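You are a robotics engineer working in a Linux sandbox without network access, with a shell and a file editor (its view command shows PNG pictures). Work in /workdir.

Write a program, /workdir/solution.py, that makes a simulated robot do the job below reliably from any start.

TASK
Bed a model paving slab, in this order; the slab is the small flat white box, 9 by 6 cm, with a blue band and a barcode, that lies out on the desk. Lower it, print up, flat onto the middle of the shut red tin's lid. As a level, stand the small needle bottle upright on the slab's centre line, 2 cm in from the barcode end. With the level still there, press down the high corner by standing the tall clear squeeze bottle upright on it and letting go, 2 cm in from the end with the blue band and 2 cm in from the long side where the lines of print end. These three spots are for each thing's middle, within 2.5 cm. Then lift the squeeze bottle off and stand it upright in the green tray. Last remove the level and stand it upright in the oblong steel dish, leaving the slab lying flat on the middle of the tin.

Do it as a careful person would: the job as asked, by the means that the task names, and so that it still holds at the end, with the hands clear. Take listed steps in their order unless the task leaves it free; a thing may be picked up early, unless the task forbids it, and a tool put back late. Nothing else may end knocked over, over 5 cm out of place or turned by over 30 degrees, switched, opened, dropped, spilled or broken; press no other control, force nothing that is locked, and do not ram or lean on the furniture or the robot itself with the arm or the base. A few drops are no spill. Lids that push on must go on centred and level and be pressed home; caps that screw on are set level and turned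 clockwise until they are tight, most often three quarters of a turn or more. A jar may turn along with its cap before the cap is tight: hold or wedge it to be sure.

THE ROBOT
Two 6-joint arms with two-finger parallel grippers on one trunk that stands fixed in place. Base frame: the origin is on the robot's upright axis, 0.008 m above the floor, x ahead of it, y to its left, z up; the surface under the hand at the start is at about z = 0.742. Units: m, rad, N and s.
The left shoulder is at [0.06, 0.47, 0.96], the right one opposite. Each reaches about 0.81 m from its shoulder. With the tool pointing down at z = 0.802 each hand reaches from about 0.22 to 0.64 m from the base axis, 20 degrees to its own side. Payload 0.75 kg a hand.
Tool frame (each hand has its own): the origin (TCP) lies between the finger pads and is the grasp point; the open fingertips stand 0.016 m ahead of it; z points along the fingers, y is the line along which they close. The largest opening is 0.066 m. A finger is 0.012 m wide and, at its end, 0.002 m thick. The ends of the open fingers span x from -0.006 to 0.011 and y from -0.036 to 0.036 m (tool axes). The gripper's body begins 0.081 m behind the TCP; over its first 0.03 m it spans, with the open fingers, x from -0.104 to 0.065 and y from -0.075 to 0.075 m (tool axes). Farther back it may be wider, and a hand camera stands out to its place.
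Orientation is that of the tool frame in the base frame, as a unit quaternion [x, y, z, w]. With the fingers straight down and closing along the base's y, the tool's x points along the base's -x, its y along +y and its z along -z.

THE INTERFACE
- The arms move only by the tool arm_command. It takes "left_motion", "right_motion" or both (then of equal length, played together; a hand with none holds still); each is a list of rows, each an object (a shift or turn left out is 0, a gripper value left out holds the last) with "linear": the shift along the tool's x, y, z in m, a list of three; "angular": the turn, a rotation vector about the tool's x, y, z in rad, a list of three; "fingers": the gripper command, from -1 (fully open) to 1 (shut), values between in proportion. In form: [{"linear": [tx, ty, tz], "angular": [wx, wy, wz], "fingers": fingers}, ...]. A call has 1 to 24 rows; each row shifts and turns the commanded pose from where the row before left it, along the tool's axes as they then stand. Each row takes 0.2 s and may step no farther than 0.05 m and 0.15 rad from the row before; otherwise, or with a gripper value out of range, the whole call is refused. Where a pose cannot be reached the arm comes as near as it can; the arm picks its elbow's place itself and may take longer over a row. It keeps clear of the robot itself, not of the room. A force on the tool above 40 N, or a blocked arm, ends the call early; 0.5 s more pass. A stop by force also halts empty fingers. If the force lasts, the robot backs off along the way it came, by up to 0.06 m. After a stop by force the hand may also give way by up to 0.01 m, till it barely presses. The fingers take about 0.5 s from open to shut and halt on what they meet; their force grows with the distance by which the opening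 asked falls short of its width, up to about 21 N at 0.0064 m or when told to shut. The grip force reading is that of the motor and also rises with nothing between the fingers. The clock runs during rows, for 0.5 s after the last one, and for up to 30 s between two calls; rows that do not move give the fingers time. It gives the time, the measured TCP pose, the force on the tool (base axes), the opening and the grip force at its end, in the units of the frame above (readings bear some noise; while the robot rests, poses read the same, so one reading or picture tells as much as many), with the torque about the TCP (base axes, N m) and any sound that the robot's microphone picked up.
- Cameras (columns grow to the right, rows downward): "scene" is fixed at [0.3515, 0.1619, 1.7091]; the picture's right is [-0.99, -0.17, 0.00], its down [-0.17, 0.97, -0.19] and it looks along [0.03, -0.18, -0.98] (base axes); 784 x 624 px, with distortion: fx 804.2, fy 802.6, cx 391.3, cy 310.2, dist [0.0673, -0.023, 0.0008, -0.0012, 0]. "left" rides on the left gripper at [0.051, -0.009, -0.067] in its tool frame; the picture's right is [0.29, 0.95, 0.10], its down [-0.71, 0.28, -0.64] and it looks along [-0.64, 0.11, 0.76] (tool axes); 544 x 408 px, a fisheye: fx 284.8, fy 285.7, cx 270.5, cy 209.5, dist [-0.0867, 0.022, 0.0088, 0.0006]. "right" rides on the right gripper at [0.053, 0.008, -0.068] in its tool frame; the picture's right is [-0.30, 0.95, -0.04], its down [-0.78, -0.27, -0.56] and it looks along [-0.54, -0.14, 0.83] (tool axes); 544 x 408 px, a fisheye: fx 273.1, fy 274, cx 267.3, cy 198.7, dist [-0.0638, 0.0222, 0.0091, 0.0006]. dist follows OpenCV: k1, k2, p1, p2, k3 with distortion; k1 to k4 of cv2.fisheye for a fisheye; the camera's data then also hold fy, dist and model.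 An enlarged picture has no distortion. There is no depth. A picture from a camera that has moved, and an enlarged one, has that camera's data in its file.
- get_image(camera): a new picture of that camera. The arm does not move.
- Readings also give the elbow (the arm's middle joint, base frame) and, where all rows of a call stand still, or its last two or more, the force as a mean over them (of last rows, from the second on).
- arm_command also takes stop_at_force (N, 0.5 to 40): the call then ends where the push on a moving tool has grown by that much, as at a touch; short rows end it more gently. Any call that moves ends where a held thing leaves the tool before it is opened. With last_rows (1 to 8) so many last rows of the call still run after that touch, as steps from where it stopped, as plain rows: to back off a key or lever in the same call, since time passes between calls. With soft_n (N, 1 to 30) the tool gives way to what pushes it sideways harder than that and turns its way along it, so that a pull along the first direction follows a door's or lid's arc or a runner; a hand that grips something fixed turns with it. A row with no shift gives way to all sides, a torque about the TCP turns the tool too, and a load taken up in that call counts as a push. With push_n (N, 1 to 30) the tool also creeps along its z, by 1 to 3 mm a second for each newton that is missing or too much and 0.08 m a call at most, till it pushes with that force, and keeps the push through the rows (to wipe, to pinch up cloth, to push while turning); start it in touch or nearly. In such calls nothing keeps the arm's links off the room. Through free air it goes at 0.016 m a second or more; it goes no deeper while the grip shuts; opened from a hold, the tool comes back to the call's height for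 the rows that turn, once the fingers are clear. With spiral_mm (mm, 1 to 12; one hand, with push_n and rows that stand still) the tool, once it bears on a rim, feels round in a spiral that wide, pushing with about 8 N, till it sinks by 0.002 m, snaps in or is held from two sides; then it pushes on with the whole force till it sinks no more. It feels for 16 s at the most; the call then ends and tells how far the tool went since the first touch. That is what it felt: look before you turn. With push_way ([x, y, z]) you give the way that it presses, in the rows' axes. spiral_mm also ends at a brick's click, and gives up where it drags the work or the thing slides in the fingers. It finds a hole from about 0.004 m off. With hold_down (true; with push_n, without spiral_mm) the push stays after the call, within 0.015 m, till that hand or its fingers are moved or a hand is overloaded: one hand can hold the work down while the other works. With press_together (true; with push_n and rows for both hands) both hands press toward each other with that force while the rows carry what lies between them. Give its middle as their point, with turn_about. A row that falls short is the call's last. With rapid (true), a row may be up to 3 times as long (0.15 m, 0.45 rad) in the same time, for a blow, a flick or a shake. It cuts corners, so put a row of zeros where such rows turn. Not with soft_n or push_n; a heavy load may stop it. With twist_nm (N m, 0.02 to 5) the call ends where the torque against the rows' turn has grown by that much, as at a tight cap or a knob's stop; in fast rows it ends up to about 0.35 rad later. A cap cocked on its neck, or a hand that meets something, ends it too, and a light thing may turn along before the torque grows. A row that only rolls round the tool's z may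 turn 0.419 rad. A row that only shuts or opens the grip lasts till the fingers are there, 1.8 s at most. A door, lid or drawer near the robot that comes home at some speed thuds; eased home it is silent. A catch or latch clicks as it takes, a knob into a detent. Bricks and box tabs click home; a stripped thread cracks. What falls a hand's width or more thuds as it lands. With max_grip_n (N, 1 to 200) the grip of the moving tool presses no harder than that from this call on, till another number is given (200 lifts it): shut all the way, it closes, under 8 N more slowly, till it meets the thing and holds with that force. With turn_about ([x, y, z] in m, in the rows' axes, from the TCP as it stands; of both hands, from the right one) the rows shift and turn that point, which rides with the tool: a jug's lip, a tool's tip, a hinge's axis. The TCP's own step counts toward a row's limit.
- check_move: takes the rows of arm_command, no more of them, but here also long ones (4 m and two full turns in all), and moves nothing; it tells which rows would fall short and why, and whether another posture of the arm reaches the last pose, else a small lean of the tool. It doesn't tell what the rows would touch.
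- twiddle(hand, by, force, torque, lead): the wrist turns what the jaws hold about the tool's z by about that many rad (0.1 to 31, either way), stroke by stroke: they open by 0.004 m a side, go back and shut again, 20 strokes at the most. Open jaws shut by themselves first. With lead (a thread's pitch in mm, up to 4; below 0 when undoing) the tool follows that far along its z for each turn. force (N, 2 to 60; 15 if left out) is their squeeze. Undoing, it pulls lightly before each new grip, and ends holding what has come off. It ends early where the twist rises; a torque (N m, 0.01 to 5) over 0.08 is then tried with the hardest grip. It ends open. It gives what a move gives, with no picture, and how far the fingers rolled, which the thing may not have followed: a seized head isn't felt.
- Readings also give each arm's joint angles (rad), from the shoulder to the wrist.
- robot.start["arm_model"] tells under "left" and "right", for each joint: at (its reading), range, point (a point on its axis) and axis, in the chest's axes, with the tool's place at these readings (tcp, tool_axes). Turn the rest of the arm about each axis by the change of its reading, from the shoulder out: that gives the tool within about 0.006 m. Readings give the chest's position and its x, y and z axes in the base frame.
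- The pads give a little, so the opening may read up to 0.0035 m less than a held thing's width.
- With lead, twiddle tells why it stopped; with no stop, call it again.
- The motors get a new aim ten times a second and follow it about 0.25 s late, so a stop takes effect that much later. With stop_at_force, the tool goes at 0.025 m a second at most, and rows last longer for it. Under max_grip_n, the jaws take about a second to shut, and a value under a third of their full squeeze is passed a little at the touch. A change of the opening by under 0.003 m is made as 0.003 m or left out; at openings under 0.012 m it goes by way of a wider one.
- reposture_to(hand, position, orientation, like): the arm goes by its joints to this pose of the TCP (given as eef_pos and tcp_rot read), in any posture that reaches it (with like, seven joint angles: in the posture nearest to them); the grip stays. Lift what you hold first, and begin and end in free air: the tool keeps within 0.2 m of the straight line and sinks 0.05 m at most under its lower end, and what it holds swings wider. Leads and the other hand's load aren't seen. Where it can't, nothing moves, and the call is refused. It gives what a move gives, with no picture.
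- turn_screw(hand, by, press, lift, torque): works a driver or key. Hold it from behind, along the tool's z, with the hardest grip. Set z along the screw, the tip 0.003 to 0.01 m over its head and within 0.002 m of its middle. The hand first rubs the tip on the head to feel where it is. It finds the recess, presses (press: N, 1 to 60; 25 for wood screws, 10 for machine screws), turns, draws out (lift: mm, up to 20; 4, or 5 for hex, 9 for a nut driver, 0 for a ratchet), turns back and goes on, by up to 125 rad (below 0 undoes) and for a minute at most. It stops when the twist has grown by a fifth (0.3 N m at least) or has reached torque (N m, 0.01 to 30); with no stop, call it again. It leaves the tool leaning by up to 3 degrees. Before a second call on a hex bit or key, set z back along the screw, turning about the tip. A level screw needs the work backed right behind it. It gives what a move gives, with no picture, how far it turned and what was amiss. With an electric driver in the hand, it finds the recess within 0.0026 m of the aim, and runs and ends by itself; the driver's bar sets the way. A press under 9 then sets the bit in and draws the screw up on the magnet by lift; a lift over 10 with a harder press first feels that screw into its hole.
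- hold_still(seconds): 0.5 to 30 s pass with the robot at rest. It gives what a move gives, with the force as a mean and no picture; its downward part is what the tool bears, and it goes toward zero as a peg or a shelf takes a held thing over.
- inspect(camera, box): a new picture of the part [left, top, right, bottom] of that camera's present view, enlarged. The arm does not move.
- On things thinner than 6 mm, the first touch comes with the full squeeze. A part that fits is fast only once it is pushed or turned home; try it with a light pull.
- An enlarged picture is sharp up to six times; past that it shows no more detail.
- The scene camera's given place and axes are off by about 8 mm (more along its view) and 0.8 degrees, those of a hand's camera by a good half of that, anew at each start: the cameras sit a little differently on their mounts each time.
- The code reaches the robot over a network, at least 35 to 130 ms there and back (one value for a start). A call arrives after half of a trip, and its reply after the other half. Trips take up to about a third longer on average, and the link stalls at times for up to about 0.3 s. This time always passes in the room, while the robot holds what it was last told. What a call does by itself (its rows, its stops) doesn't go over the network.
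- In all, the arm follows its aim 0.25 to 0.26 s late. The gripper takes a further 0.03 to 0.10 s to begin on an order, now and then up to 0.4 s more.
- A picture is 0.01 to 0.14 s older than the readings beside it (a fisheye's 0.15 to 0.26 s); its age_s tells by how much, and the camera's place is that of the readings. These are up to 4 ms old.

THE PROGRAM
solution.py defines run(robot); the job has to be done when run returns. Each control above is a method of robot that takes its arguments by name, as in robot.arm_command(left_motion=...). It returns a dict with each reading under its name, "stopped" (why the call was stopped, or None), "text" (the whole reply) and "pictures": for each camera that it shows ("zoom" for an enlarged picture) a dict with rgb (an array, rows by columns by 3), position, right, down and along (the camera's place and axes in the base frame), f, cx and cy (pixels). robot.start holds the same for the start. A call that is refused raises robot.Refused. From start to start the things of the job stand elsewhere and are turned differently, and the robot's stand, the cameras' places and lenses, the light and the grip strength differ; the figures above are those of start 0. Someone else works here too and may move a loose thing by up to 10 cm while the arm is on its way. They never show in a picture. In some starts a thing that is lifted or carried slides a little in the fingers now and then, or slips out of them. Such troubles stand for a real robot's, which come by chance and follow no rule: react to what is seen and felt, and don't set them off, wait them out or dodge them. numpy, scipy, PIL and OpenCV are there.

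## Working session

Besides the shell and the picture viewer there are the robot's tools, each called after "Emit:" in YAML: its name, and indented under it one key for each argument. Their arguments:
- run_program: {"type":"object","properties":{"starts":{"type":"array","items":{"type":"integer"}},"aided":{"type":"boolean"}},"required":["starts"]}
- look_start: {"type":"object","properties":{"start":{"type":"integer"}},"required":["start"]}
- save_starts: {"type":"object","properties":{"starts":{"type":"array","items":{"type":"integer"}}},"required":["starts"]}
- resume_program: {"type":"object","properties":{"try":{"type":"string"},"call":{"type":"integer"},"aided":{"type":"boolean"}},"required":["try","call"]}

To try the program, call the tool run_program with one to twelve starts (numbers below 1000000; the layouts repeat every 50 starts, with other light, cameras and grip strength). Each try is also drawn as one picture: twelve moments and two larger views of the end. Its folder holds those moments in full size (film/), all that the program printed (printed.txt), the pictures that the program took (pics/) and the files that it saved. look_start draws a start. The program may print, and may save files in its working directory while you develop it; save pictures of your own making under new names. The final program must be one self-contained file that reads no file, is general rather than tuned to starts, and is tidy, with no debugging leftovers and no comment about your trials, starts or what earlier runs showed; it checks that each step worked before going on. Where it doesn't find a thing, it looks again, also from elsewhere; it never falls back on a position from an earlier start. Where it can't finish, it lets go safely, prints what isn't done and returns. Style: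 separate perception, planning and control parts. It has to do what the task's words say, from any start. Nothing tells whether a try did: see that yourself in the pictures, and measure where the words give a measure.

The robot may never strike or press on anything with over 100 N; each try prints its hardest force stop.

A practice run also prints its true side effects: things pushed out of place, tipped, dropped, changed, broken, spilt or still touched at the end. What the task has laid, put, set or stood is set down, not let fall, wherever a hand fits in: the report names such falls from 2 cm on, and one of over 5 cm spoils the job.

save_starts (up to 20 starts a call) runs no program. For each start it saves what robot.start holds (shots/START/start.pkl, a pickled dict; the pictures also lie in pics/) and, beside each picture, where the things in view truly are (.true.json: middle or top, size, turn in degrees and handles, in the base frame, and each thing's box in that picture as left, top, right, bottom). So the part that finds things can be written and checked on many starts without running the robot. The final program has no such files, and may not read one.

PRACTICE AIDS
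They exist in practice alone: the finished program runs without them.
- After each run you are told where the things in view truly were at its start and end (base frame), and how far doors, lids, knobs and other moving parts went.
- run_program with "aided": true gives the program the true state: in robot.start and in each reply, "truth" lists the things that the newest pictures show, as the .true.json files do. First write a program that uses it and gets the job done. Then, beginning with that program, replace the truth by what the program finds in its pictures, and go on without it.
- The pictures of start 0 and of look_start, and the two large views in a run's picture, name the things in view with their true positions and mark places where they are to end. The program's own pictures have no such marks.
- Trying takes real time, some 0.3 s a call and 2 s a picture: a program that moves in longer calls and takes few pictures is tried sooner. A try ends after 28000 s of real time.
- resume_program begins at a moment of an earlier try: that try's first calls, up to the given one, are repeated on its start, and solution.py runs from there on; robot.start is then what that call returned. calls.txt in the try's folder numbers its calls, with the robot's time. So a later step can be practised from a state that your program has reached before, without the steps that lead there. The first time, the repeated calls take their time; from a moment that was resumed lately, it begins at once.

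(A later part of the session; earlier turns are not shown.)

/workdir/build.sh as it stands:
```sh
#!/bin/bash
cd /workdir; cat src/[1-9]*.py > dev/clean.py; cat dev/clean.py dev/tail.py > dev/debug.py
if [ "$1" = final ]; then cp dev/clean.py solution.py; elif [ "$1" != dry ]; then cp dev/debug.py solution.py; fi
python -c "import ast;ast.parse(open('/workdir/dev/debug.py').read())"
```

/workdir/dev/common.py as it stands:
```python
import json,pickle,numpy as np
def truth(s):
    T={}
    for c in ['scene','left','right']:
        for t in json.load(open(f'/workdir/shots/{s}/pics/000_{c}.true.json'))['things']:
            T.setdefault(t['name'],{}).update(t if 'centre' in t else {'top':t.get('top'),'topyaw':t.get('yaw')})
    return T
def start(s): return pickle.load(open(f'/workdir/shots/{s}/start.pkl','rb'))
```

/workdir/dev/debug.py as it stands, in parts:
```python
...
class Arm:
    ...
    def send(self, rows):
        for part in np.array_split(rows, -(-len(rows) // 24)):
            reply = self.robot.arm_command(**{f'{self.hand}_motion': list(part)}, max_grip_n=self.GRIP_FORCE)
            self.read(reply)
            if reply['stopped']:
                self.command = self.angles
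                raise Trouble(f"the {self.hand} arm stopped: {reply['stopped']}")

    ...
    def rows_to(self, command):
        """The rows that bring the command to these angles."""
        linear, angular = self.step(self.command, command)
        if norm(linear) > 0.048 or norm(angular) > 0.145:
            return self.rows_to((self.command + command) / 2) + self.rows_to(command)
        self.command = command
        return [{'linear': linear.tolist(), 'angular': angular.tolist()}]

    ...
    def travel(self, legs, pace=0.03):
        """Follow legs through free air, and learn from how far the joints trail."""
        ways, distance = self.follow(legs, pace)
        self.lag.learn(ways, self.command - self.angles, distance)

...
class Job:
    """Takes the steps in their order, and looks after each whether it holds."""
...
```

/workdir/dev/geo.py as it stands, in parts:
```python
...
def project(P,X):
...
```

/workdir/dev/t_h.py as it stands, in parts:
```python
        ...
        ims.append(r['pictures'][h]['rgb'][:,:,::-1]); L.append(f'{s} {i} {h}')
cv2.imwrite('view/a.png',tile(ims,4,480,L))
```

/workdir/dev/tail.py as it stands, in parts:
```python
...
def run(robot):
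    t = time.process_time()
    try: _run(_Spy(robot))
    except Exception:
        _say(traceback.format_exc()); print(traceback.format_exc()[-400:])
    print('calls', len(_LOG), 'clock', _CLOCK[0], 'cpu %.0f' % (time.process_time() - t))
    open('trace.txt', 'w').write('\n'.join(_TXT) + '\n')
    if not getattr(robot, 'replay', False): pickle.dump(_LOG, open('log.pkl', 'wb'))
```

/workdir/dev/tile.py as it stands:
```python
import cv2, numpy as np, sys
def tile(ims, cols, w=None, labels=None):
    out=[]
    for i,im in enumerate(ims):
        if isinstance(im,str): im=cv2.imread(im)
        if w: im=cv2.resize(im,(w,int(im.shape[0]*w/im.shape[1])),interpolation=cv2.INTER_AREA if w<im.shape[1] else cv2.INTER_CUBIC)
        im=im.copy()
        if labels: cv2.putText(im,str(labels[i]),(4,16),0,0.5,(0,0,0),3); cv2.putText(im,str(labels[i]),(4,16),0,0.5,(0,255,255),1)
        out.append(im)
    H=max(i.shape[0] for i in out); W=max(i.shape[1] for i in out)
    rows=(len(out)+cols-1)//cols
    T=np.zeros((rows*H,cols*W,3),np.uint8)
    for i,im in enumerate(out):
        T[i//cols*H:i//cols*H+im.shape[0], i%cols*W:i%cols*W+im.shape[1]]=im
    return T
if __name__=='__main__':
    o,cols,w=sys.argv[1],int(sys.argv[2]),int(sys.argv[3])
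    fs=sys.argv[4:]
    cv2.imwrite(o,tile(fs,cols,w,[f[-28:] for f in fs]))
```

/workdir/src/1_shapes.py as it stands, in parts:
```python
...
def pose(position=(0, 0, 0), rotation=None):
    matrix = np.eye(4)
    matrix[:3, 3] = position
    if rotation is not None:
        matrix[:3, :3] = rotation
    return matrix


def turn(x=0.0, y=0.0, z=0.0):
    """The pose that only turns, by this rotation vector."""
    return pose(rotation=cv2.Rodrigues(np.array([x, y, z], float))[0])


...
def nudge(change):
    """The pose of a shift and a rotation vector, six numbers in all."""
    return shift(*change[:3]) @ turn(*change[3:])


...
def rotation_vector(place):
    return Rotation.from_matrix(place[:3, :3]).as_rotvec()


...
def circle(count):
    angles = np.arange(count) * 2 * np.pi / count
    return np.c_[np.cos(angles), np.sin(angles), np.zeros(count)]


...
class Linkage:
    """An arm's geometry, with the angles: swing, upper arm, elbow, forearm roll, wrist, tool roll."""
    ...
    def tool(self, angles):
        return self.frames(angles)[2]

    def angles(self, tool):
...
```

View /workdir/runs/008_start0/film.png

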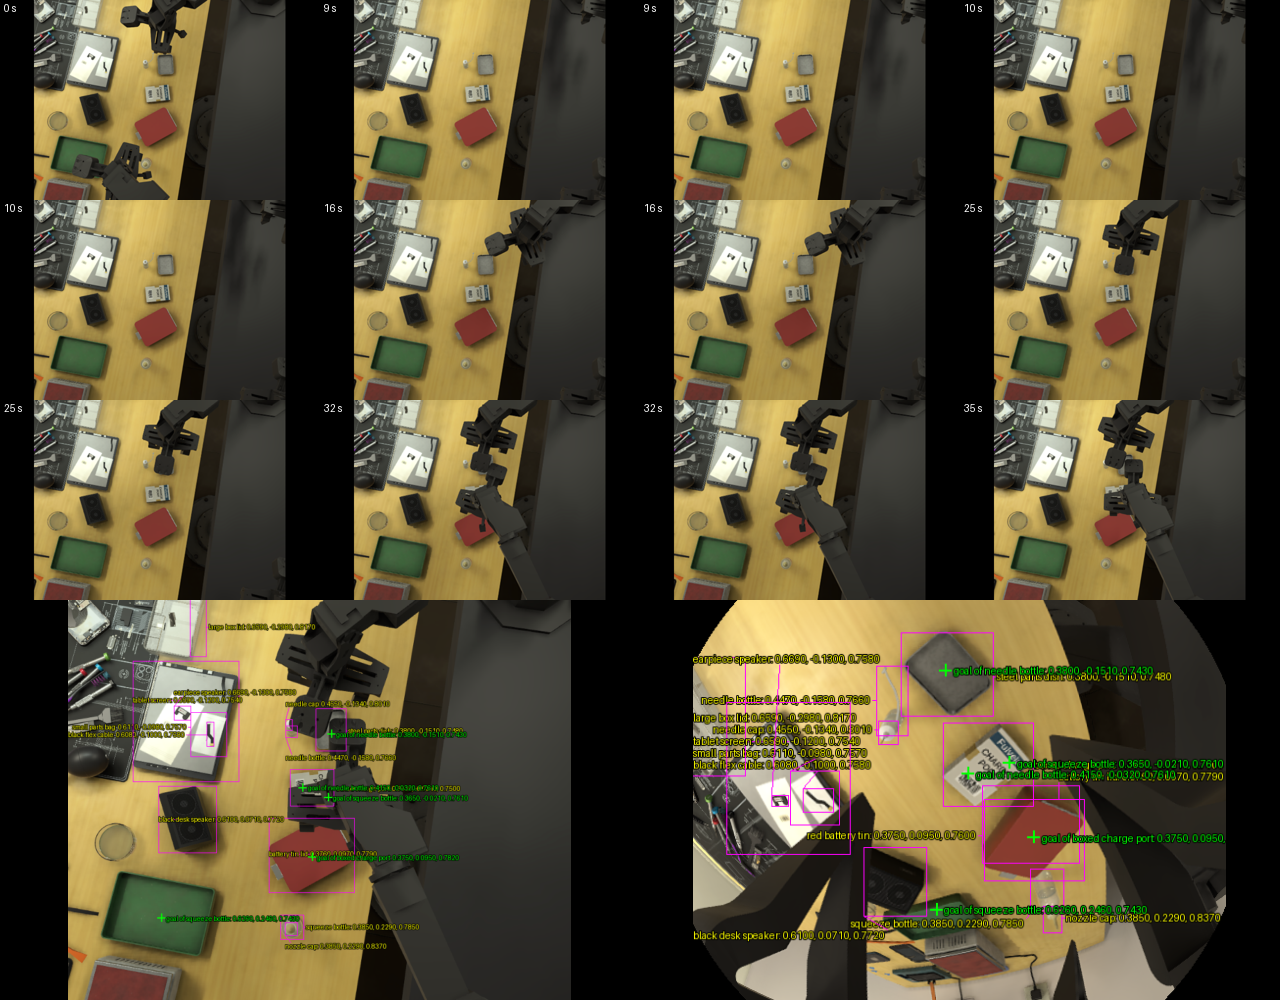

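```bash
cd /workdir; cat > dev/t_lag.py <<'E'
import sys; sys.path.insert(0,'/workdir/dev')
from common import *; from clean import *
np.set_printoptions(precision=2,suppress=True,linewidth=200)
def series(d):
    LOG=pickle.load(open(d+'/log.pkl','rb')); S=LOG[0][2]; out=[]
    K={h:Linkage(S['arm_model'][h],np.array(S['chest position'])) for h in('left','right')}
    P=lambda r,h:pose(r[h+'_eef_pos'],Rotation.from_quat(r[h+'_tcp_rot']).as_matrix())
    Q=lambda r,h:np.delete(r[h+'_joint angles'],2)*([-1,1,1,-1,1,-1] if h=='left' else 1)+[0,.1956,-.1956,0,0,0]
    C={h:P(S,h) for h in K}; last=S
    for i,(n,k,r) in enumerate(LOG):
        if n!='arm_command': continue
        h='left' if 'left_motion' in k else 'right'; path=[K[h].angles(C[h])]
        for row in k[h+'_motion']:
            C[h]=C[h]@nudge([*row.get('linear',[0]*3),*row.get('angular',[0]*3)]); path.append(K[h].angles(C[h]))
        out.append((i,h,np.array(path),Q(last,h),Q(r,h),r)); last=r
        if r['stopped']: C[h]=P(r,h)
    return out
if __name__=='__main__':
  f=lambda v:' '.join('%4d'%x for x in np.clip(np.round(v*1000),-999,999))
  for i,h,path,q0,q,r in series(sys.argv[1]):
    if int(sys.argv[2])<=i<=int(sys.argv[3]): print('%3d'%i,h[0],'dq',f(q-q0),' lag',f(path[-1]-q),' up %.2f el %.2f F %.0f'%(q[1],q[2],norm(r[h+'_ft_force'])))
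E
python dev/t_lag.py runs/008_start8 1 77
```

```text
Traceback (most recent call last):
  File "/workdir/dev/t_lag.py", line 20, in <module>
    for i,h,path,q0,q,r in series(sys.argv[1]):
                           ~~~~~~^^^^^^^^^^^^^
  File "/workdir/dev/t_lag.py", line 5, in series
    LOG=pickle.load(open(d+'/log.pkl','rb')); S=LOG[0][2]; out=[]
                    ~~~~^^^^^^^^^^^^^^^^^^^
FileNotFoundError: [Errno 2] No such file or directory: 'runs/008_start8/log.pkl'
```

```bash
cd /workdir; ls -la runs/008_start*/ | head -50; ls runs/008_start8/pics | head -20; head -c 900 runs/008_start8/calls.txt; ls -la runs/006_start0/log.pkl; cat runs/008_start8/pics/$(ls runs/008_start8/pics | grep json | tail -1) | head -c 600
```

```text
runs/008_start0/:
total 1180
drwxr-xr-x  4 agent agent    4096 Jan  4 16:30 .
drwxr-xr-x 17 agent agent    4096 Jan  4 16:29 ..
-rw-r--r--  1 agent agent     280 Jan  1  1970 calls.txt
drwxr-xr-x  2 agent agent    4096 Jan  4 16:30 film
-rw-r--r--  1 agent agent 1109429 Jan  1  1970 film.png
drwxr-xr-x  2 agent agent    4096 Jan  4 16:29 pics
-rw-r--r--  1 agent agent     427 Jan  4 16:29 printed.txt
-rw-r--r--  1 agent agent   67880 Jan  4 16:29 solution.py
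-rw-r--r--  1 agent agent    3223 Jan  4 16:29 trace.txt

runs/008_start3/:
total 1280
drwxr-xr-x  4 agent agent    4096 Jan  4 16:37 .
drwxr-xr-x 17 agent agent    4096 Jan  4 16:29 ..
-rw-r--r--  1 agent agent    4722 Jan  1  1970 calls.txt
drwxr-xr-x  2 agent agent    4096 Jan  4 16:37 film
-rw-r--r--  1 agent agent 1185177 Jan  1  1970 film.png
drwxr-xr-x  2 agent agent    4096 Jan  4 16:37 pics
-rw-r--r--  1 agent agent      35 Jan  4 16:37 printed.txt
-rw-r--r--  1 agent agent   67880 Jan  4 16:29 solution.py
-rw-r--r--  1 agent agent   22460 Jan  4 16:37 trace.txt

runs/008_start37/:
total 1188
drwxr-xr-x  4 agent agent    4096 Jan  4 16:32 .
drwxr-xr-x 17 agent agent    4096 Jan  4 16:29 ..
-rw-r--r--  1 agent agent    1920 Jan  1  1970 calls.txt
drwxr-xr-x  2 agent agent    4096 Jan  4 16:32 film
-rw-r--r--  1 agent agent 1109626 Jan  1  1970 film.png
drwxr-xr-x  2 agent agent    4096 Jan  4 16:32 pics
-rw-r--r--  1 agent agent     428 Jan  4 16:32 printed.txt
-rw-r--r--  1 agent agent   67880 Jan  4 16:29 solution.py
-rw-r--r--  1 agent agent   11012 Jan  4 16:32 trace.txt

runs/008_start8/:
total 1372
drwxr-xr-x  4 agent agent    4096 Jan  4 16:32 .
drwxr-xr-x 17 agent agent    4096 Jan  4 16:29 ..
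-rw-r--r--  1 agent agent    1677 Jan  1  1970 calls.txt
drwxr-xr-x  2 agent agent    4096 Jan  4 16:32 film
-rw-r--r--  1 agent agent 1296922 Jan  1  1970 film.png
drwxr-xr-x  2 agent agent    4096 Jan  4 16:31 pics
-rw-r--r--  1 agent agent     428 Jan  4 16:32 printed.txt
-rw-r--r--  1 agent agent   67880 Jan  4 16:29 solution.py
-rw-r--r--  1 agent agent    9896 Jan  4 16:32 trace.txt
000_left.json
000_left.png
000_right.json
000_right.png
000_scene.json
000_scene.png
004_scene.json
004_scene.png
005_zoom.json
005_zoom.png
006_zoom.json
006_zoom.png
010_right.json
010_right.png
013_right.json
013_right.png
017_right.json
017_right.png
022_right.json
022_right.png
1 4.4 s arm_command
2 8.7 s arm_command
3 8.8 s get_image
4 12.1 s inspect
5 12.4 s inspect
6 15.8 s arm_command
7 18.8 s arm_command
8 18.8 s get_image
9 24.3 s arm_command
10 24.4 s get_image
11 28.1 s arm_command
12 31.4 s arm_command
13 31.5 s get_image
14 33.0 s arm_command
15 35.9 s arm_command
16 37.7 s arm_command
17 37.7 s get_image
18 40.6 s arm_command
19 40.6 s get_image
20 42.7 s arm_command
21 44.7 s arm_command
22 46.4 s arm_command
23 48.2 s arm_command
24 51.0 s arm_command
25 51.7 s arm_command
26 53.5 s arm_command
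27 56.2 s arm_command
28 60.6 s arm_command
29 60.7 s get_image
30 64.8 s arm_command
31 67.0 s arm_command
32 69.1 s arm_command
33 71.1 s arm_command
34 73.5 s arm_command
35 75.8 s arm_command
36 76.6 s arm_command
37 78.3 s arm_command
38 82.3 s arm_command
39 82.4 s get_image
40 83.9 s arm_command
41 86.8 s arm_command
42 91.6 s arm_command
43 91.7 s ge-rw-r--r-- 1 agent agent 45408585 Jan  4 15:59 runs/006_start0/log.pkl
{"position": [0.3651, -0.0435, 1.0015], "right": [-0.7002, 0.7115, 0.0595], "down": [0.5286, 0.4607, 0.713], "along": [0.4799, 0.5306, -0.6987], "f": 314.1, "cx": 271.5, "cy": 212.8, "fy": 315.1, "dist": [-0.0997, 0.0224, 0.0104, 0.0003], "model": "fisheye", "age_s": 0.165}
```

```bash
cd /workdir; sed -i "s/if not getattr(robot, 'replay', False): pickle/if type(robot).__name__ != 'Replay': pickle/" dev/tail.py; ./build.sh dry
cat dev/debug.py > solution.py; cat >> solution.py <<'E'
def _run(robot):
    J=Job(robot); a=J.arms['left']; rng=np.random.default_rng(1)
    sg=np.array([1,1,-1,1,1,1])
    for q0 in ([-.5,.6,1.2,0,1.35,0],):
        a.travel([[a.angles,np.array(q0)]])
        for d,n in ((1,25),(-1,30)):
            for i in range(n): a.send(a.rows_to(a.command+d*sg*np.array([1.5,3,2,2,2,2])*1e-3)+[{}]*2)
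        for i in range(50):
            d=rng.choice([-1,1],6)*rng.uniform(.04,.09,6)
            d=np.where(np.abs(a.command+d-q0)>.1,-d,d); n=[1,3,6,12,20][i%5]; c=a.command
            a.send(sum([a.rows_to(c+d*(k+1)/n) for k in range(n)],[])+[{}]*3)
E
```

```text
(no output)
```

Emit:
run_program:
  starts: [8,3]
  aided: true

```text
start 8: the program ran to its end; ended at 211 s after 106 calls; force stops 0; side effects: none; picture: runs/009_start8/film.png
truly, at the start (base frame, m): boxed charge port middle [0.363, -0.126, 0.758], turned 92.0 degrees; red battery tin middle [0.382, 0.013, 0.768], turned 54.0 degrees; needle bottle middle [0.423, -0.291, 0.774], turned 82.0 degrees; squeeze bottle middle [0.451, 0.237, 0.793], turned 17.0 degrees; green ready tray top [0.635, 0.146, 0.752], turned 101.0 degrees; steel parts dish top [0.355, -0.216, 0.751], turned 92.0 degrees; battery tin lid middle [0.384, 0.011, 0.787], turned to -0.0 degrees (shut 0.0, open 100.0); nozzle cap middle [0.451, 0.237, 0.846], turned 17.0 degrees; needle cap middle [0.432, -0.268, 0.809], turned 82.0 degrees; steel parts dish middle [0.355, -0.216, 0.756], turned 92.0 degrees; black desk speaker middle [0.636, -0.017, 0.781], turned 84.0 degrees; green ready tray middle [0.635, 0.146, 0.76], turned 101.0 degrees; black flex cable middle [0.605, -0.185, 0.766], turned 96.0 degrees; small parts bag middle [0.608, -0.184, 0.765], its own corners [[0.625, -0.228, 0.765], [0.639, -0.149, 0.765], [0.591, -0.14, 0.765], [0.577, -0.219, 0.765]], 100% lying open
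truly, at the end (base frame, m): boxed charge port middle [0.363, -0.126, 0.758], turned 92.0 degrees; red battery tin middle [0.382, 0.013, 0.768], turned 54.0 degrees; needle bottle middle [0.423, -0.291, 0.774], turned 82.0 degrees; squeeze bottle middle [0.451, 0.237, 0.793], turned 17.0 degrees; green ready tray top [0.635, 0.146, 0.752], turned 101.0 degrees; steel parts dish top [0.355, -0.216, 0.751], turned 92.0 degrees; nozzle cap middle [0.451, 0.237, 0.846], turned 17.0 degrees; green ready tray middle [0.635, 0.146, 0.76], turned 101.0 degrees; screen warming plate middle [0.684, 0.353, 0.782], turned 84.0 degrees; battery tin lid middle [0.384, 0.011, 0.787], turned to -0.0 degrees (shut 0.0, open 100.0); needle cap middle [0.432, -0.268, 0.809], turned 82.0 degrees; steel parts dish middle [0.355, -0.216, 0.756], turned 92.0 degrees; black desk speaker middle [0.636, -0.017, 0.781], turned 84.0 degrees; glass solvent dish middle [0.746, 0.038, 0.762], turned 53.0 degrees; screen warming plate cord middle [0.607, 0.606, 0.765]; spare phone screen middle [0.843, 0.316, 0.751], turned -6.0 degrees
truly, parts that move: battery tin lid turns from 0 (shut) to 100 (open) degrees: -0 at the start, -0 to -0 on the way, -0 at the end
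calls 107 clock 211.3 cpu 0

start 3: the program ran to its end; ended at 211 s after 106 calls; force stops 0; side effects: none; picture: runs/009_start3/film.png
truly, at the start (base frame, m): boxed charge port middle [0.347, 0.002, 0.766], turned 96.0 degrees; red battery tin middle [0.392, 0.135, 0.776], turned -157.0 degrees; needle bottle middle [0.46, -0.134, 0.782], turned 83.0 degrees; squeeze bottle middle [0.389, 0.25, 0.801], turned -53.0 degrees; green ready tray top [0.581, 0.294, 0.759], turned 108.0 degrees; steel parts dish top [0.352, -0.111, 0.759], turned 108.0 degrees; nozzle cap middle [0.389, 0.25, 0.853], turned -53.0 degrees; battery tin lid middle [0.391, 0.137, 0.795], turned to -0.0 degrees (shut 0.0, open 100.0); needle cap middle [0.469, -0.111, 0.817], turned 83.0 degrees; steel parts dish middle [0.352, -0.111, 0.764], turned 108.0 degrees; black desk speaker middle [0.604, 0.138, 0.791], turned 111.0 degrees; green ready tray middle [0.581, 0.294, 0.768], turned 108.0 degrees; black flex cable middle [0.592, -0.04, 0.774], turned 102.0 degrees; small parts bag middle [0.595, -0.039, 0.773], its own corners [[0.617, -0.08, 0.773], [0.621, -0.001, 0.773], [0.573, 0.002, 0.773], [0.569, -0.078, 0.773]], 100% lying open; large box lid middle [0.647, -0.238, 0.833], turned to 103.9 degrees (shut 0.0, open 104.0); tablet screen middle [0.643, -0.059, 0.77], turned 90.0 degrees
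truly, at the end (base frame, m): boxed charge port middle [0.347, 0.002, 0.766], turned 96.0 degrees; red battery tin middle [0.392, 0.135, 0.776], turned -157.0 degrees; needle bottle middle [0.46, -0.134, 0.782], turned 83.0 degrees; squeeze bottle middle [0.389, 0.25, 0.801], turned -53.0 degrees; green ready tray top [0.581, 0.294, 0.759], turned 108.0 degrees; steel parts dish top [0.352, -0.111, 0.759], turned 108.0 degrees; nozzle cap middle [0.389, 0.25, 0.853], turned -53.0 degrees; green ready tray middle [0.581, 0.294, 0.768], turned 108.0 degrees; battery tin lid middle [0.391, 0.137, 0.795], turned to -0.0 degrees (shut 0.0, open 100.0); black desk speaker middle [0.604, 0.138, 0.791], turned 111.0 degrees; needle cap middle [0.469, -0.111, 0.817], turned 83.0 degrees; steel parts dish middle [0.352, -0.111, 0.764], turned 108.0 degrees; screen warming plate middle [0.608, 0.503, 0.789], turned 91.0 degrees; glass solvent dish middle [0.723, 0.197, 0.77], turned 139.0 degrees; black flex cable middle [0.592, -0.04, 0.774], turned 102.0 degrees; small parts bag middle [0.595, -0.039, 0.773], its own corners [[0.617, -0.08, 0.773], [0.621, -0.001, 0.773], [0.573, 0.002, 0.773], [0.569, -0.078, 0.773]], 100% lying open
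truly, parts that move: battery tin lid turns from 0 (shut) to 100 (open) degrees: -0 at the start, -0 to -0 on the way, -0 at the end; large box lid turns from 0 (shut) to 104 (open) degrees: 103.9 at the start, 103.9 to 103.9 on the way, 103.9 at the end
calls 107 clock 211.1 cpu 0
```

```bash
cd /workdir; python -c "import matplotlib; print(matplotlib.__version__)"; cat > dev/t_lag2.py <<'E'
import sys; sys.path.insert(0,'/workdir/dev')
from t_lag import *; from tile import tile
def plot(series,w=300,h=230):
    im=np.full((h,w,3),255,np.uint8); A=np.concatenate([np.c_[x,y] for x,y,c,l in series]); lo,hi=A.min(0),A.max(0)
    for x,y,c,l in series:
        p=np.int32((np.c_[x,y]-lo)/(hi-lo)*[w-20,-(h-30)]+[10,h-10])
        if l: cv2.polylines(im,[p],False,c,1)
        for q in p: cv2.circle(im,tuple(map(int,q)),2,c,-1)
    cv2.putText(im,'x %.0f..%.0f y %.0f..%.0f'%(lo[0],hi[0],lo[1],hi[1]),(5,12),0,.4,(0,0,0)); cv2.rectangle(im,(0,0),(w-1,h-1),(0,0,0)); return im
if __name__=='__main__':
  ims=[]
  for d in sys.argv[1:]:
    S=series(d); A=S[:56]; B=S[56:]
    for j in range(6):
        qc=np.array([s[2][-1][j] for s in A]); q=np.array([s[4][j] for s in A]); ims.append(plot([((qc-q[0])*1e3,(q-q[0])*1e3,(200,0,0),1)]))
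    for j in range(6):
        n=np.array([len(s[2])-4 for s in B]); lag=np.array([s[2][-1][j]-s[4][j] for s in B])*1e3; w=np.array([s[2][-1][j]-s[2][0][j] for s in B])>0
        ims.append(plot([(n[w],lag[w],(0,0,200),0),(n[~w]+.4,lag[~w],(200,0,0),0)]))
  cv2.imwrite('view/a.png',tile(ims,6))
E
python dev/t_lag2.py runs/009_start8 runs/009_start3
```

```text
Traceback (most recent call last):
  File "<string>", line 1, in <module>
    import matplotlib; print(matplotlib.__version__)
    ^^^^^^^^^^^^^^^^^
ModuleNotFoundError: No module named 'matplotlib'
```

View /workdir/view/a.png

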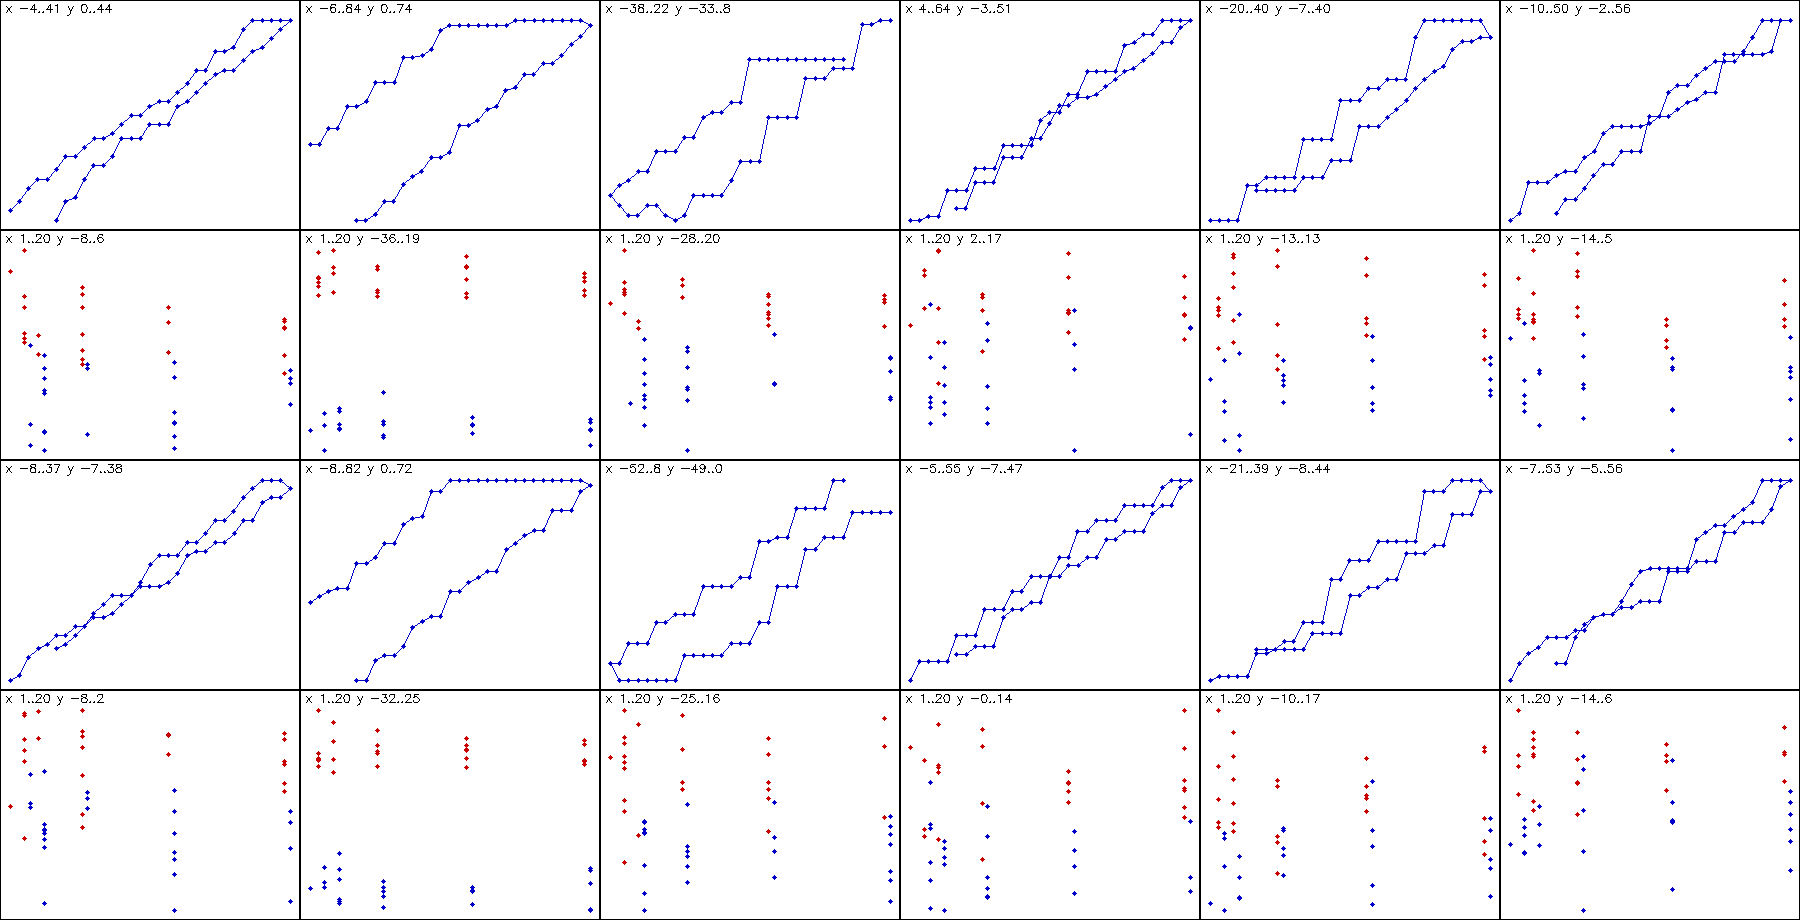

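```bash
cd /workdir; cat > dev/t_lag3.py <<'E'
import sys; sys.path.insert(0,'/workdir/dev')
from t_lag import *
S0=start(0); K=Linkage(S0['arm_model']['left'],np.array(S0['chest position']))
for d in ('runs/009_start8','runs/009_start3'):
    B=series(d)[56:]
    lag=np.array([s[2][-1]-s[4] for s in B]); w=np.sign([s[2][-1]-s[2][0] for s in B]); R=np.zeros_like(lag); C=[]
    for j in range(6):
        c=np.polyfit(w[:,j],lag[:,j],1); C.append(c); R[:,j]=lag[:,j]-np.polyval(c,w[:,j])
    E=np.array([np.r_[(D:=inv(K.tool(s[4]))@K.tool(s[4]+r))[:3,3],rotation_vector(D)] for s,r in zip(B,R)])
    print(np.array(C).T*1e3,R.std(0)*1e3,E.std(0)*1e3); print(np.corrcoef(E.T)); print('auto',[np.corrcoef(E[1:,j],E[:-1,j])[0,1].round(2) for j in range(6)])
for s in (0,3,7,8):
    LOG=pickle.load(open(f'runs/006_start{s}/log.pkl','rb'))
    for h in ('left','right'):
        M=[(np.delete(r[h+'_joint angles'],2),r['qc'][1],norm(r[h+'_ft_force'])) for t,r in LOG if t=='move' and r['qc'][0]==h]
        q=np.array([m[0] for m in M]); lag=(np.array([m[1] for m in M])-q)[1:]; dq=np.diff(q,axis=0); q=q[1:]+[0,.1956,-.1956,0,0,0]
        r=.306*np.sin(q[:,1])+.3*np.sin(q[:,1]+q[:,2]); out=''
        for j in range(6):
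            ok=np.abs(dq[:,j])>.004; w=np.sign(dq[:,j]); A=np.c_[w*0+1,w]
            if j in(1,2): A=np.c_[A,(r-.45)*10,w*(r-.45)*10]
            c=np.linalg.lstsq(A[ok],lag[ok,j],rcond=None)[0]; out+=str(np.round(c*1e3,1))+'%.1f '%((lag[ok,j]-A[ok]@c).std()*1e3)
        print(s,h[0],out)
        print('   F',[(float(round(e,2)),int(m[2])) for e,m in sorted(zip(q[:,2],M[1:]),key=lambda x:-x[1][2])[:5]])
E
python dev/t_lag3.py
```

```text
[[ 2.54 19.83  9.64  2.63  5.08  3.61]
 [-1.82 -9.06 -1.83  9.97  0.78 -3.96]] [2.09 3.46 5.45 2.7  4.34 2.74] [0.98 0.83 1.12 2.61 3.02 2.46]
[[ 1.    0.12  0.08 -0.12  0.4   0.3 ]
 [ 0.12  1.   -0.28  0.02  0.02 -0.26]
 [ 0.08 -0.28  1.    0.    0.29  0.18]
 [-0.12  0.02  0.    1.   -0.19 -0.31]
 [ 0.4   0.02  0.29 -0.19  1.    0.13]
 [ 0.3  -0.26  0.18 -0.31  0.13  1.  ]]
auto [np.float64(-0.04), np.float64(-0.08), np.float64(0.34), np.float64(-0.17), np.float64(-0.2), np.float64(-0.12)]
[[ 1.82 19.69  8.12  2.73  4.25  3.13]
 [-1.98 -6.41 -4.99  5.95  0.58 -2.44]] [1.76 4.15 7.12 2.44 4.9  3.09] [1.05 0.75 0.9  2.36 2.62 2.5 ]
[[ 1.   -0.24  0.3   0.38 -0.1  -0.37]
 [-0.24  1.    0.03 -0.14  0.14 -0.19]
 [ 0.3   0.03  1.    0.26  0.28 -0.29]
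 [ 0.38 -0.14  0.26  1.    0.15  0.08]
 [-0.1   0.14  0.28  0.15  1.    0.23]
 [-0.37 -0.19 -0.29  0.08  0.23  1.  ]]
auto [np.float64(0.52), np.float64(-0.12), np.float64(0.2), np.float64(0.02), np.float64(0.09), np.float64(0.15)]
0 l [-2.3  0.7]4.0 [-10.1  18.1  -4.9   2.5]3.0 [2.8 7.2 2.3 1.9]3.3 [ 6.5 -1.5]7.6 [-2.1  2.9]2.8 [-4.8  0.6]5.6 
   F [(1.1, 20), (1.15, 19), (1.06, 18), (1.26, 18), (1.16, 18)]
0 r [-1.5  0.8]5.3 [-7.6 17.6 -4.4  1.7]3.7 [0.1 7.8 4.2 1.4]7.6 [ 2.  -0.7]7.9 [-0.3  4.6]6.0 [-1.2  0.1]6.7 
   F [(0.6, 25), (0.73, 25), (0.74, 23), (0.89, 23), (0.97, 22)]
3 l [-0.4 -0. ]5.1 [-4.7 20.5 -3.4  2.9]6.8 [-4.5  9.5  0.3  0.8]8.2 [ 0.2 -1. ]5.6 [1.  5.3]5.5 [0.3 3.1]6.3 
   F [(0.58, 34), (0.68, 31), (0.64, 30), (0.85, 28), (0.9, 26)]
3 r [0.6 1. ]4.8 [-4.8 19.9 -3.9 -0.8]4.6 [-1.3  6.7  2.6  0.1]5.8 [-0.3 -2. ]7.5 [-2.   3.1]5.3 [0.3 1.2]6.4 
   F [(0.35, 32), (0.65, 31), (0.59, 28), (0.72, 27), (0.67, 26)]
7 l [1.4 0.4]6.6 [-7.5 17.2 -4.8 -0.4]3.9 [-0.4  5.1  4.3 -3.3]4.5 [-6.6  1.2]7.6 [-1.6  3.7]4.6 [3.1 2.5]7.8 
   F [(0.4, 30), (0.67, 29), (0.71, 27), (0.61, 24), (0.95, 24)]
7 r [-1.1  1.2]4.0 [-8.2 18.  -5.2  2.1]2.9 [-1.8  7.5  3.2 -1.4]4.3 [-0.3 -1.4]6.0 [-1.6  3.2]4.7 [-1.   1.1]5.7 
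   F [(0.61, 29), (0.72, 26), (0.89, 25), (0.84, 24), (0.91, 24)]
8 l [1.3 1.1]5.6 [-8.1 19.8 -5.1 -0.9]3.9 [ 4.9  8.2  5.3 -2.7]5.5 [-1.2 -2.1]7.5 [-5.5  2.8]5.3 [0.9 0.9]7.4 
   F [(0.53, 36), (0.6, 33), (0.98, 27), (0.98, 26), (1.02, 24)]
8 r [0.9 1.2]4.3 [-11.5  17.7  -4.5   1.4]8.2 [ 1.6  8.9  3.  -0.1]4.6 [-3.9 -0.7]4.7 [-1.8  4. ]4.2 [1.9 1. ]4.8 
   F [(0.77, 27), (1.06, 21), (1.39, 20), (1.18, 20), (1.24, 20)]
```

```bash
cd /workdir; grep -v '  go \|^ *File\|^    ' runs/008_start37/trace.txt | tail -22 | cut -c1-150; ls runs/008_start3/pics/*.png | wc -l; python dev/tile.py view/a.png 5 390 $(ls runs/008_start3/pics/*{left,right}.png | sort | tail -n +5 | sed -n '1,5p;13,32p')
```

```text
 74  157.1   fingers (0.066,) 0.066 [378.0, -27.9, 191.5]
 75  159.9 SURVEY red[-8, 3] gre[-8, 8] ste[-6, 2] squ[-8, 6] sla[-8, 3] nee[-5, 8]
 77  164.7    see scene red 0.86/1.00 gre 0.94/1.00 ste 1.00/1.00 squ 0.95/1.00 sla 0.83/1.00 S=11
 77  164.7 survey missing [] desk 0.7478 red[-8, 3] gre[-8, 8] ste[-6, 1] squ[-8, 6] sla[-8, 3] nee[-5, 8]
 77  164.7 TAKE red[-8, 3] gre[-8, 8] ste[-6, 1] squ[-8, 6] sla[-8, 3] nee[-5, 8]
 77  164.7 PLAN squeeze bottle left cost 1.4 ('lean 10', [1.9, -1.9, 48.5], 'from', [458.1, 85.5, 0.0], 'to', [329.5, -18.8, 54.0])
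 77  164.7 CALIBRATE red[-8, 3] gre[-8, 8] ste[-6, 1] squ[-8, 6] sla[-8, 3] nee[-5, 8]
 79  170.6    see left red 0.78/1.00 gre 0.79/0.39 ste 0.97/1.00 squ 0.83/1.00 sla 0.83/1.00 nee? 0.83/1.00 S=27
 79  170.6    see left nee? 0.74/0.79 S=0
 81  176.8    see left red 0.91/0.76 gre 0.77/0.61 ste 1.00/1.00 squ 0.93/1.00 sla 0.81/0.58 nee? 0.62/0.45 S=53
 81  176.8 PLAN squeeze bottle left cost 1.7 ('lean 10', [1.9, -1.9, 48.5], 'from', [460.0, 83.7, 0.0], 'to', [330.4, -19.7, 54.0])
 81  176.8 PICK red[-6, 2] gre[-7, 6] ste[-5, 1] squ[-6, 5] sla[-7, 2] nee[-4, 7]
 83  181.9    see left red 0.63/0.83 gre! 0.97/0.76 squ? 0.70/1.00 sla 1.00/0.88 S=25
 83  181.9    see left squ 0.66/1.00 nee? 0.56/1.00 S=28
 84  184.0   fingers (0.066,) 0.066 [455.7, 108.1, 152.9]
 87  191.1   reach miss [0.1, -1.3, -0.6] [4.5, 1.4, 6.3] at [455.4, 87.3, 108.2]
 88  191.1    see left gre? 0.95/0.50 squ? 0.63/1.00 sla 0.91/0.52 S=3
 88  191.1    see left gre 0.84/0.51 squ? 0.65/1.00 S=19
 88  191.1 TROUBLE the hand's camera doesn't show the squeeze bottle
 88  191.1 Traceback (most recent call last):
<run_path>.Trouble: the hand's camera doesn't show the squeeze bottle

46
```

View /workdir/view/a.png

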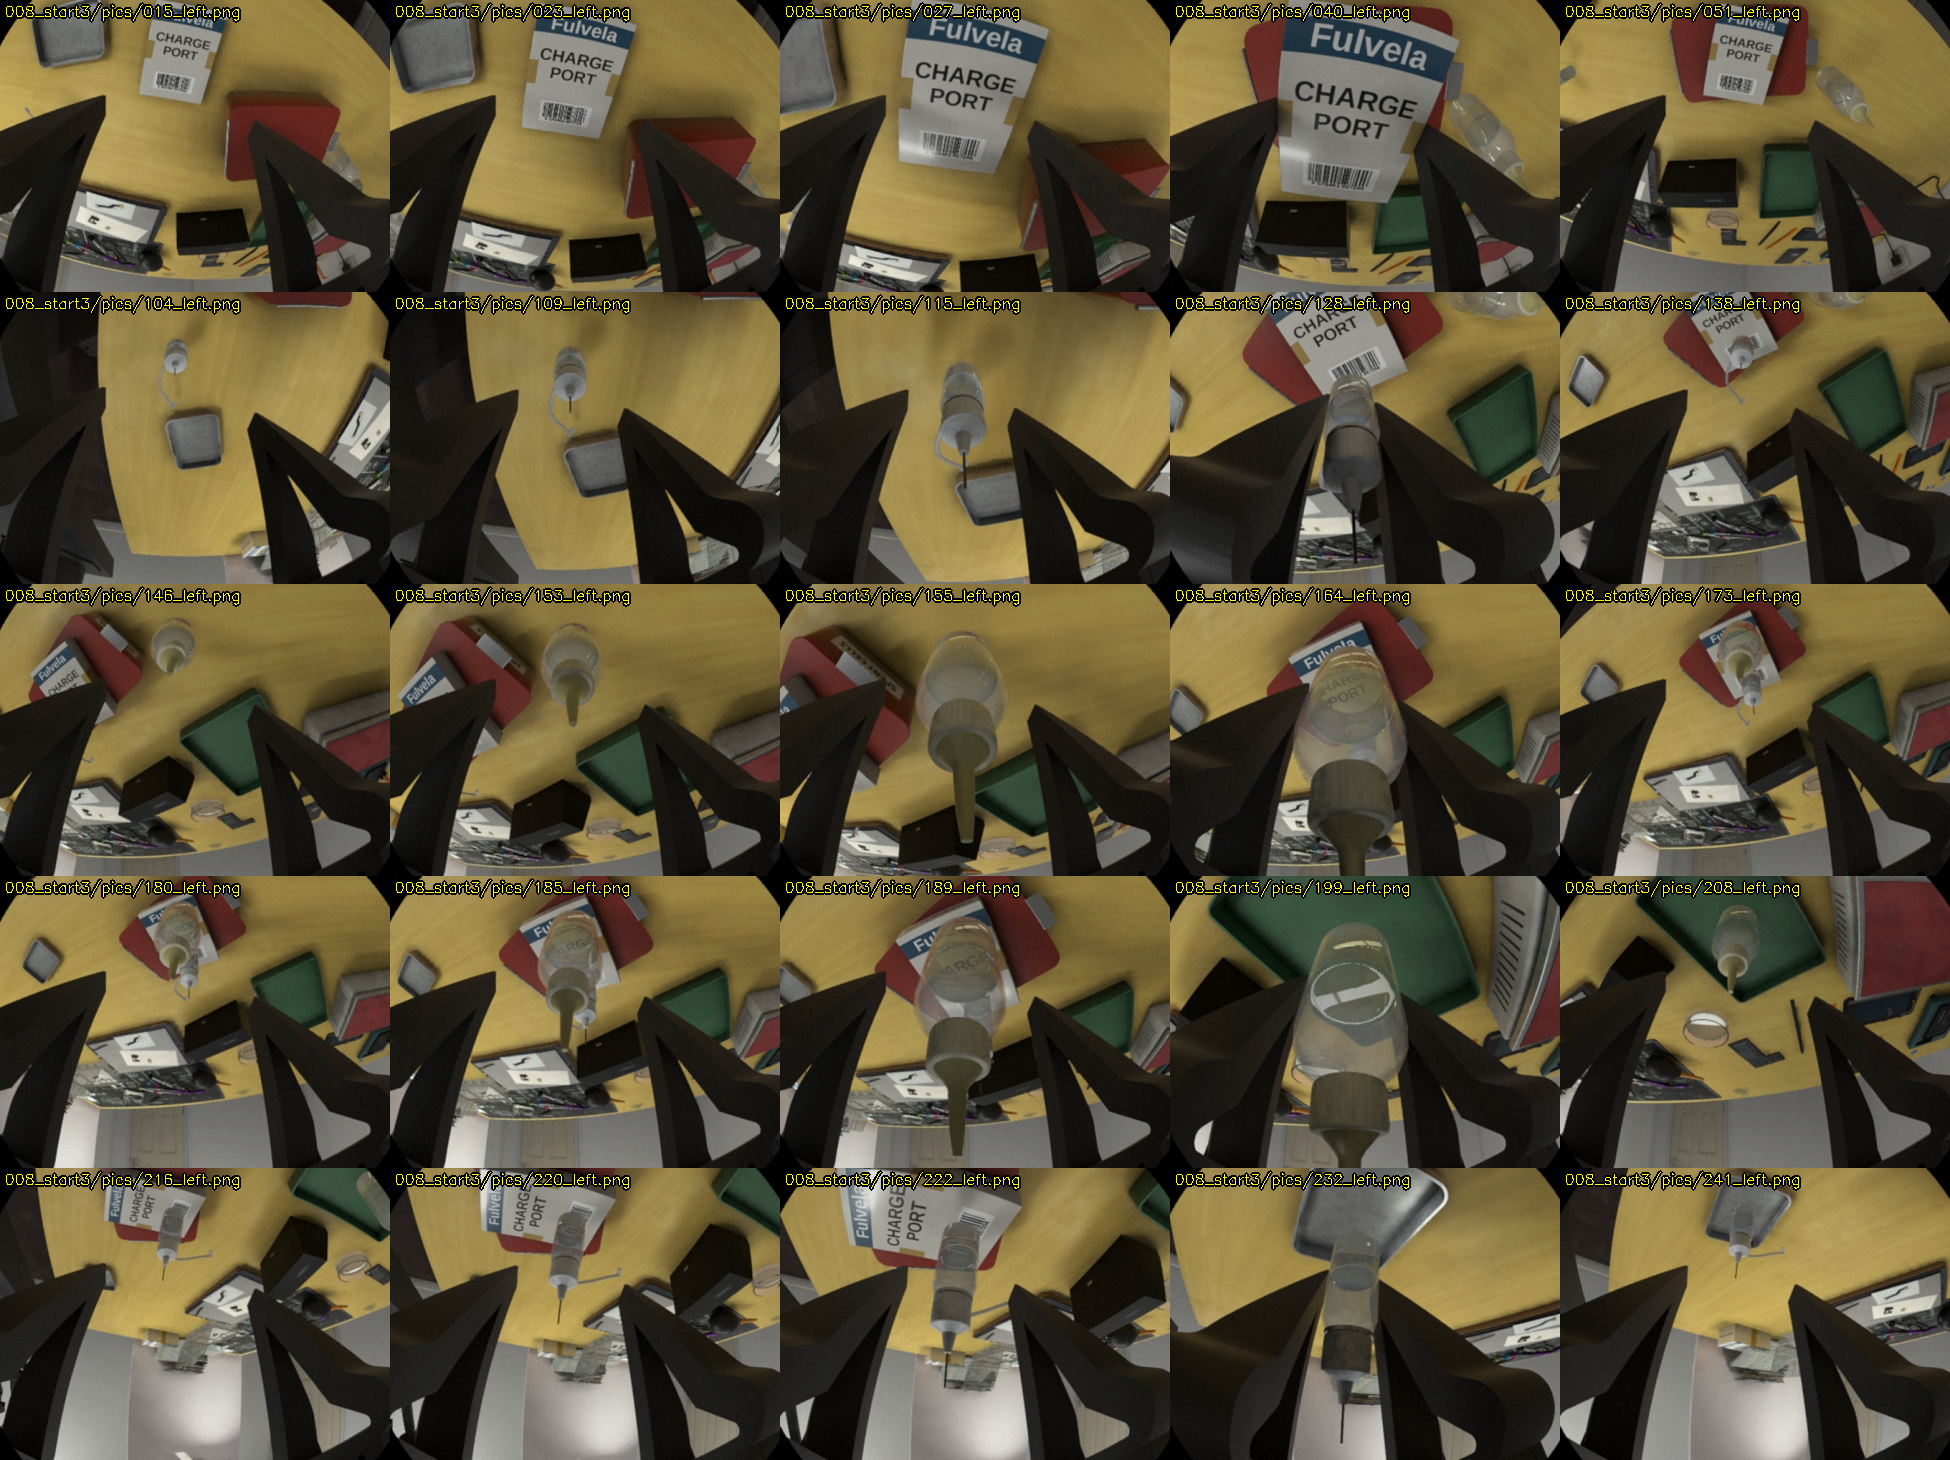

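```bash
cd /workdir; cat > dev/t_lag4.py <<'E'
import sys; sys.path.insert(0,'/workdir/dev')
from t_lag import *
from scipy.optimize import least_squares
np.set_printoptions(precision=1)
for s in (0,3,7,8):
    LOG=pickle.load(open(f'runs/006_start{s}/log.pkl','rb')); S=LOG[0][1]
    for h in ('left','right'):
        K=Linkage(S['arm_model'][h],np.array(S['chest position'])); cv=lambda q:q*([-1,1,1,-1,1,-1] if h=='left' else 1)+[0,.1956,-.1956,0,0,0]
        P=lambda r:pose(r[h+'_eef_pos'],Rotation.from_quat(r[h+'_tcp_rot']).as_matrix())
        M=[(K.angles(P(r)),cv(r['qc'][1])) for t,r in LOG if t=='move' and r['qc'][0]==h]
        q=np.array([m[0] for m in M]); qc=np.array([m[1] for m in M]); dq=np.diff(q,axis=0); ok=(np.abs(dq[:,[1,2,4]])>.006).all(1)
        prev=qc[:-1][ok]; q,qc,dq=q[1:][ok],qc[1:][ok],dq[ok]; w=np.sign(dq)*(np.abs(dq)>.005); T0=P(S); p0=pose(T0[:3,3])
        r=.306*np.sin(q[:,1])+.3*np.sin(q[:,1]+q[:,2])
        def f(x):
            o=[]
            for a,c,ww,rr,pv in zip(q,qc,w,r,prev):
                e=a+ww*x[6:12]; e[1]+=x[12]+x[13]*(rr-.45)*10
                D=inv(K.tool(e))@p0@nudge(x[:6])@inv(p0)@K.tool(c); o+=[*D[:3,3]/.001,*rotation_vector(D)/.0025]
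            return np.r_[o,x/.03]
        R=least_squares(f,np.zeros(14)); e=R.fun[:-14].reshape(-1,6)
        print(s,h[0],len(q),'off',R.x[:6]*1e3,'to vertical',rotation_vector(turn(y=np.pi)@inv(T0))*1e3,'half',R.x[6:12]*1e3,R.x[12:]*1e3,'res',e.std(0))
E
python dev/t_lag4.py
```

```text
0 l 30 off [ -0.5   0.1   8.   -8.7 -16.    1.6] to vertical [ -6. -12.  -0.] half [ 2.3 17.3  5.9  1.7  2.8  2.7] [-25.8  -4.5] res [0.7 1.  0.9 1.  1.1 1.1]
0 r 39 off [ -0.8   0.4   6.8   9.1 -12.7   0.2] to vertical [10. -8. -2.] half [ 3.  18.8  7.7 -0.4  4.   3.4] [-22.   -3.2] res [1.2 1.  1.2 0.8 1.2 0.8]
3 l 37 off [ -1.4   0.6   6.3  -9.9 -11.8  -0.3] to vertical [-8. -8.  2.] half [ 2.2 20.   8.3  1.1  4.9  4. ] [-23.   -4.2] res [1.1 1.2 1.2 1.  1.6 1.1]
3 r 36 off [ -0.8  -1.8  10.6  16.8 -12.1  -0.5] to vertical [12. -8. -2.] half [ 2.9 20.6  6.7  0.9  2.6  4. ] [-26.4  -5.3] res [1.  1.  1.2 1.1 1.1 0.9]
7 l 27 off [ -1.8   1.4   9.4 -17.5 -10.3  -0.5] to vertical [-12.  -6.   2.] half [ 2.8 18.1  5.4  1.6  3.5  2.9] [-27.   -6.6] res [0.9 0.5 1.  0.8 1.3 0.9]
7 r 38 off [ -2.3  -0.7   6.6   9.7 -12.1  -0.5] to vertical [  8. -10.   2.] half [ 2.9 19.1  7.4  1.   3.8  2.3] [-25.8  -5.1] res [0.9 0.8 1.1 1.  1.1 0.9]
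8 l 31 off [ -0.2  -0.2   8.7 -12.7 -10.8   1. ] to vertical [-12.  -6.  -0.] half [ 2.7 20.6  8.2  0.2  3.1  2.6] [-23.7  -5.1] res [1.  1.1 1.1 0.9 1.3 1.2]
8 r 37 off [ -1.9  -1.3   6.7  12.5 -10.8  -0.3] to vertical [10. -8.  0.] half [ 2.9 18.1  8.3  0.7  2.9  3.2] [-27.4  -5.5] res [0.7 1.  2.6 2.4 1.1 1.2]
```

```bash
cd /workdir; python dev/tile.py view/a.png 3 640 $(ls runs/008_start37/pics/*{left,right}.png | sort | tail -n 5) $(ls runs/008_start8/pics/*right.png | tail -1); python - <<'E'
import sys,glob,json; sys.path.insert(0,'/workdir/dev')
from tile import *; from geo import project
ims=[]
for d,fs,pts in (('008_start3',[-4,-3,-2,-1],[(.39,.136,.81),(.39,.136,.81),(.584,.295,.78),(.352,-.111,.78)]),('008_start37',[-1],[(.362,-.031,.8)])):
    F=sorted(glob.glob(f'/workdir/runs/{d}/pics/*scene.png'))
    for i,p in zip(fs,pts):
        P=json.load(open(F[i][:-3]+'json')); ims.append(cv2.getRectSubPix(cv2.imread(F[i]),(160,160),tuple(project(P,p)[0])))
a=cv2.imread('/workdir/view/a.png'); cv2.imwrite('/workdir/view/a.png',np.vstack([a,tile(ims,5,384)]))
E
```

```text
(no output)
```

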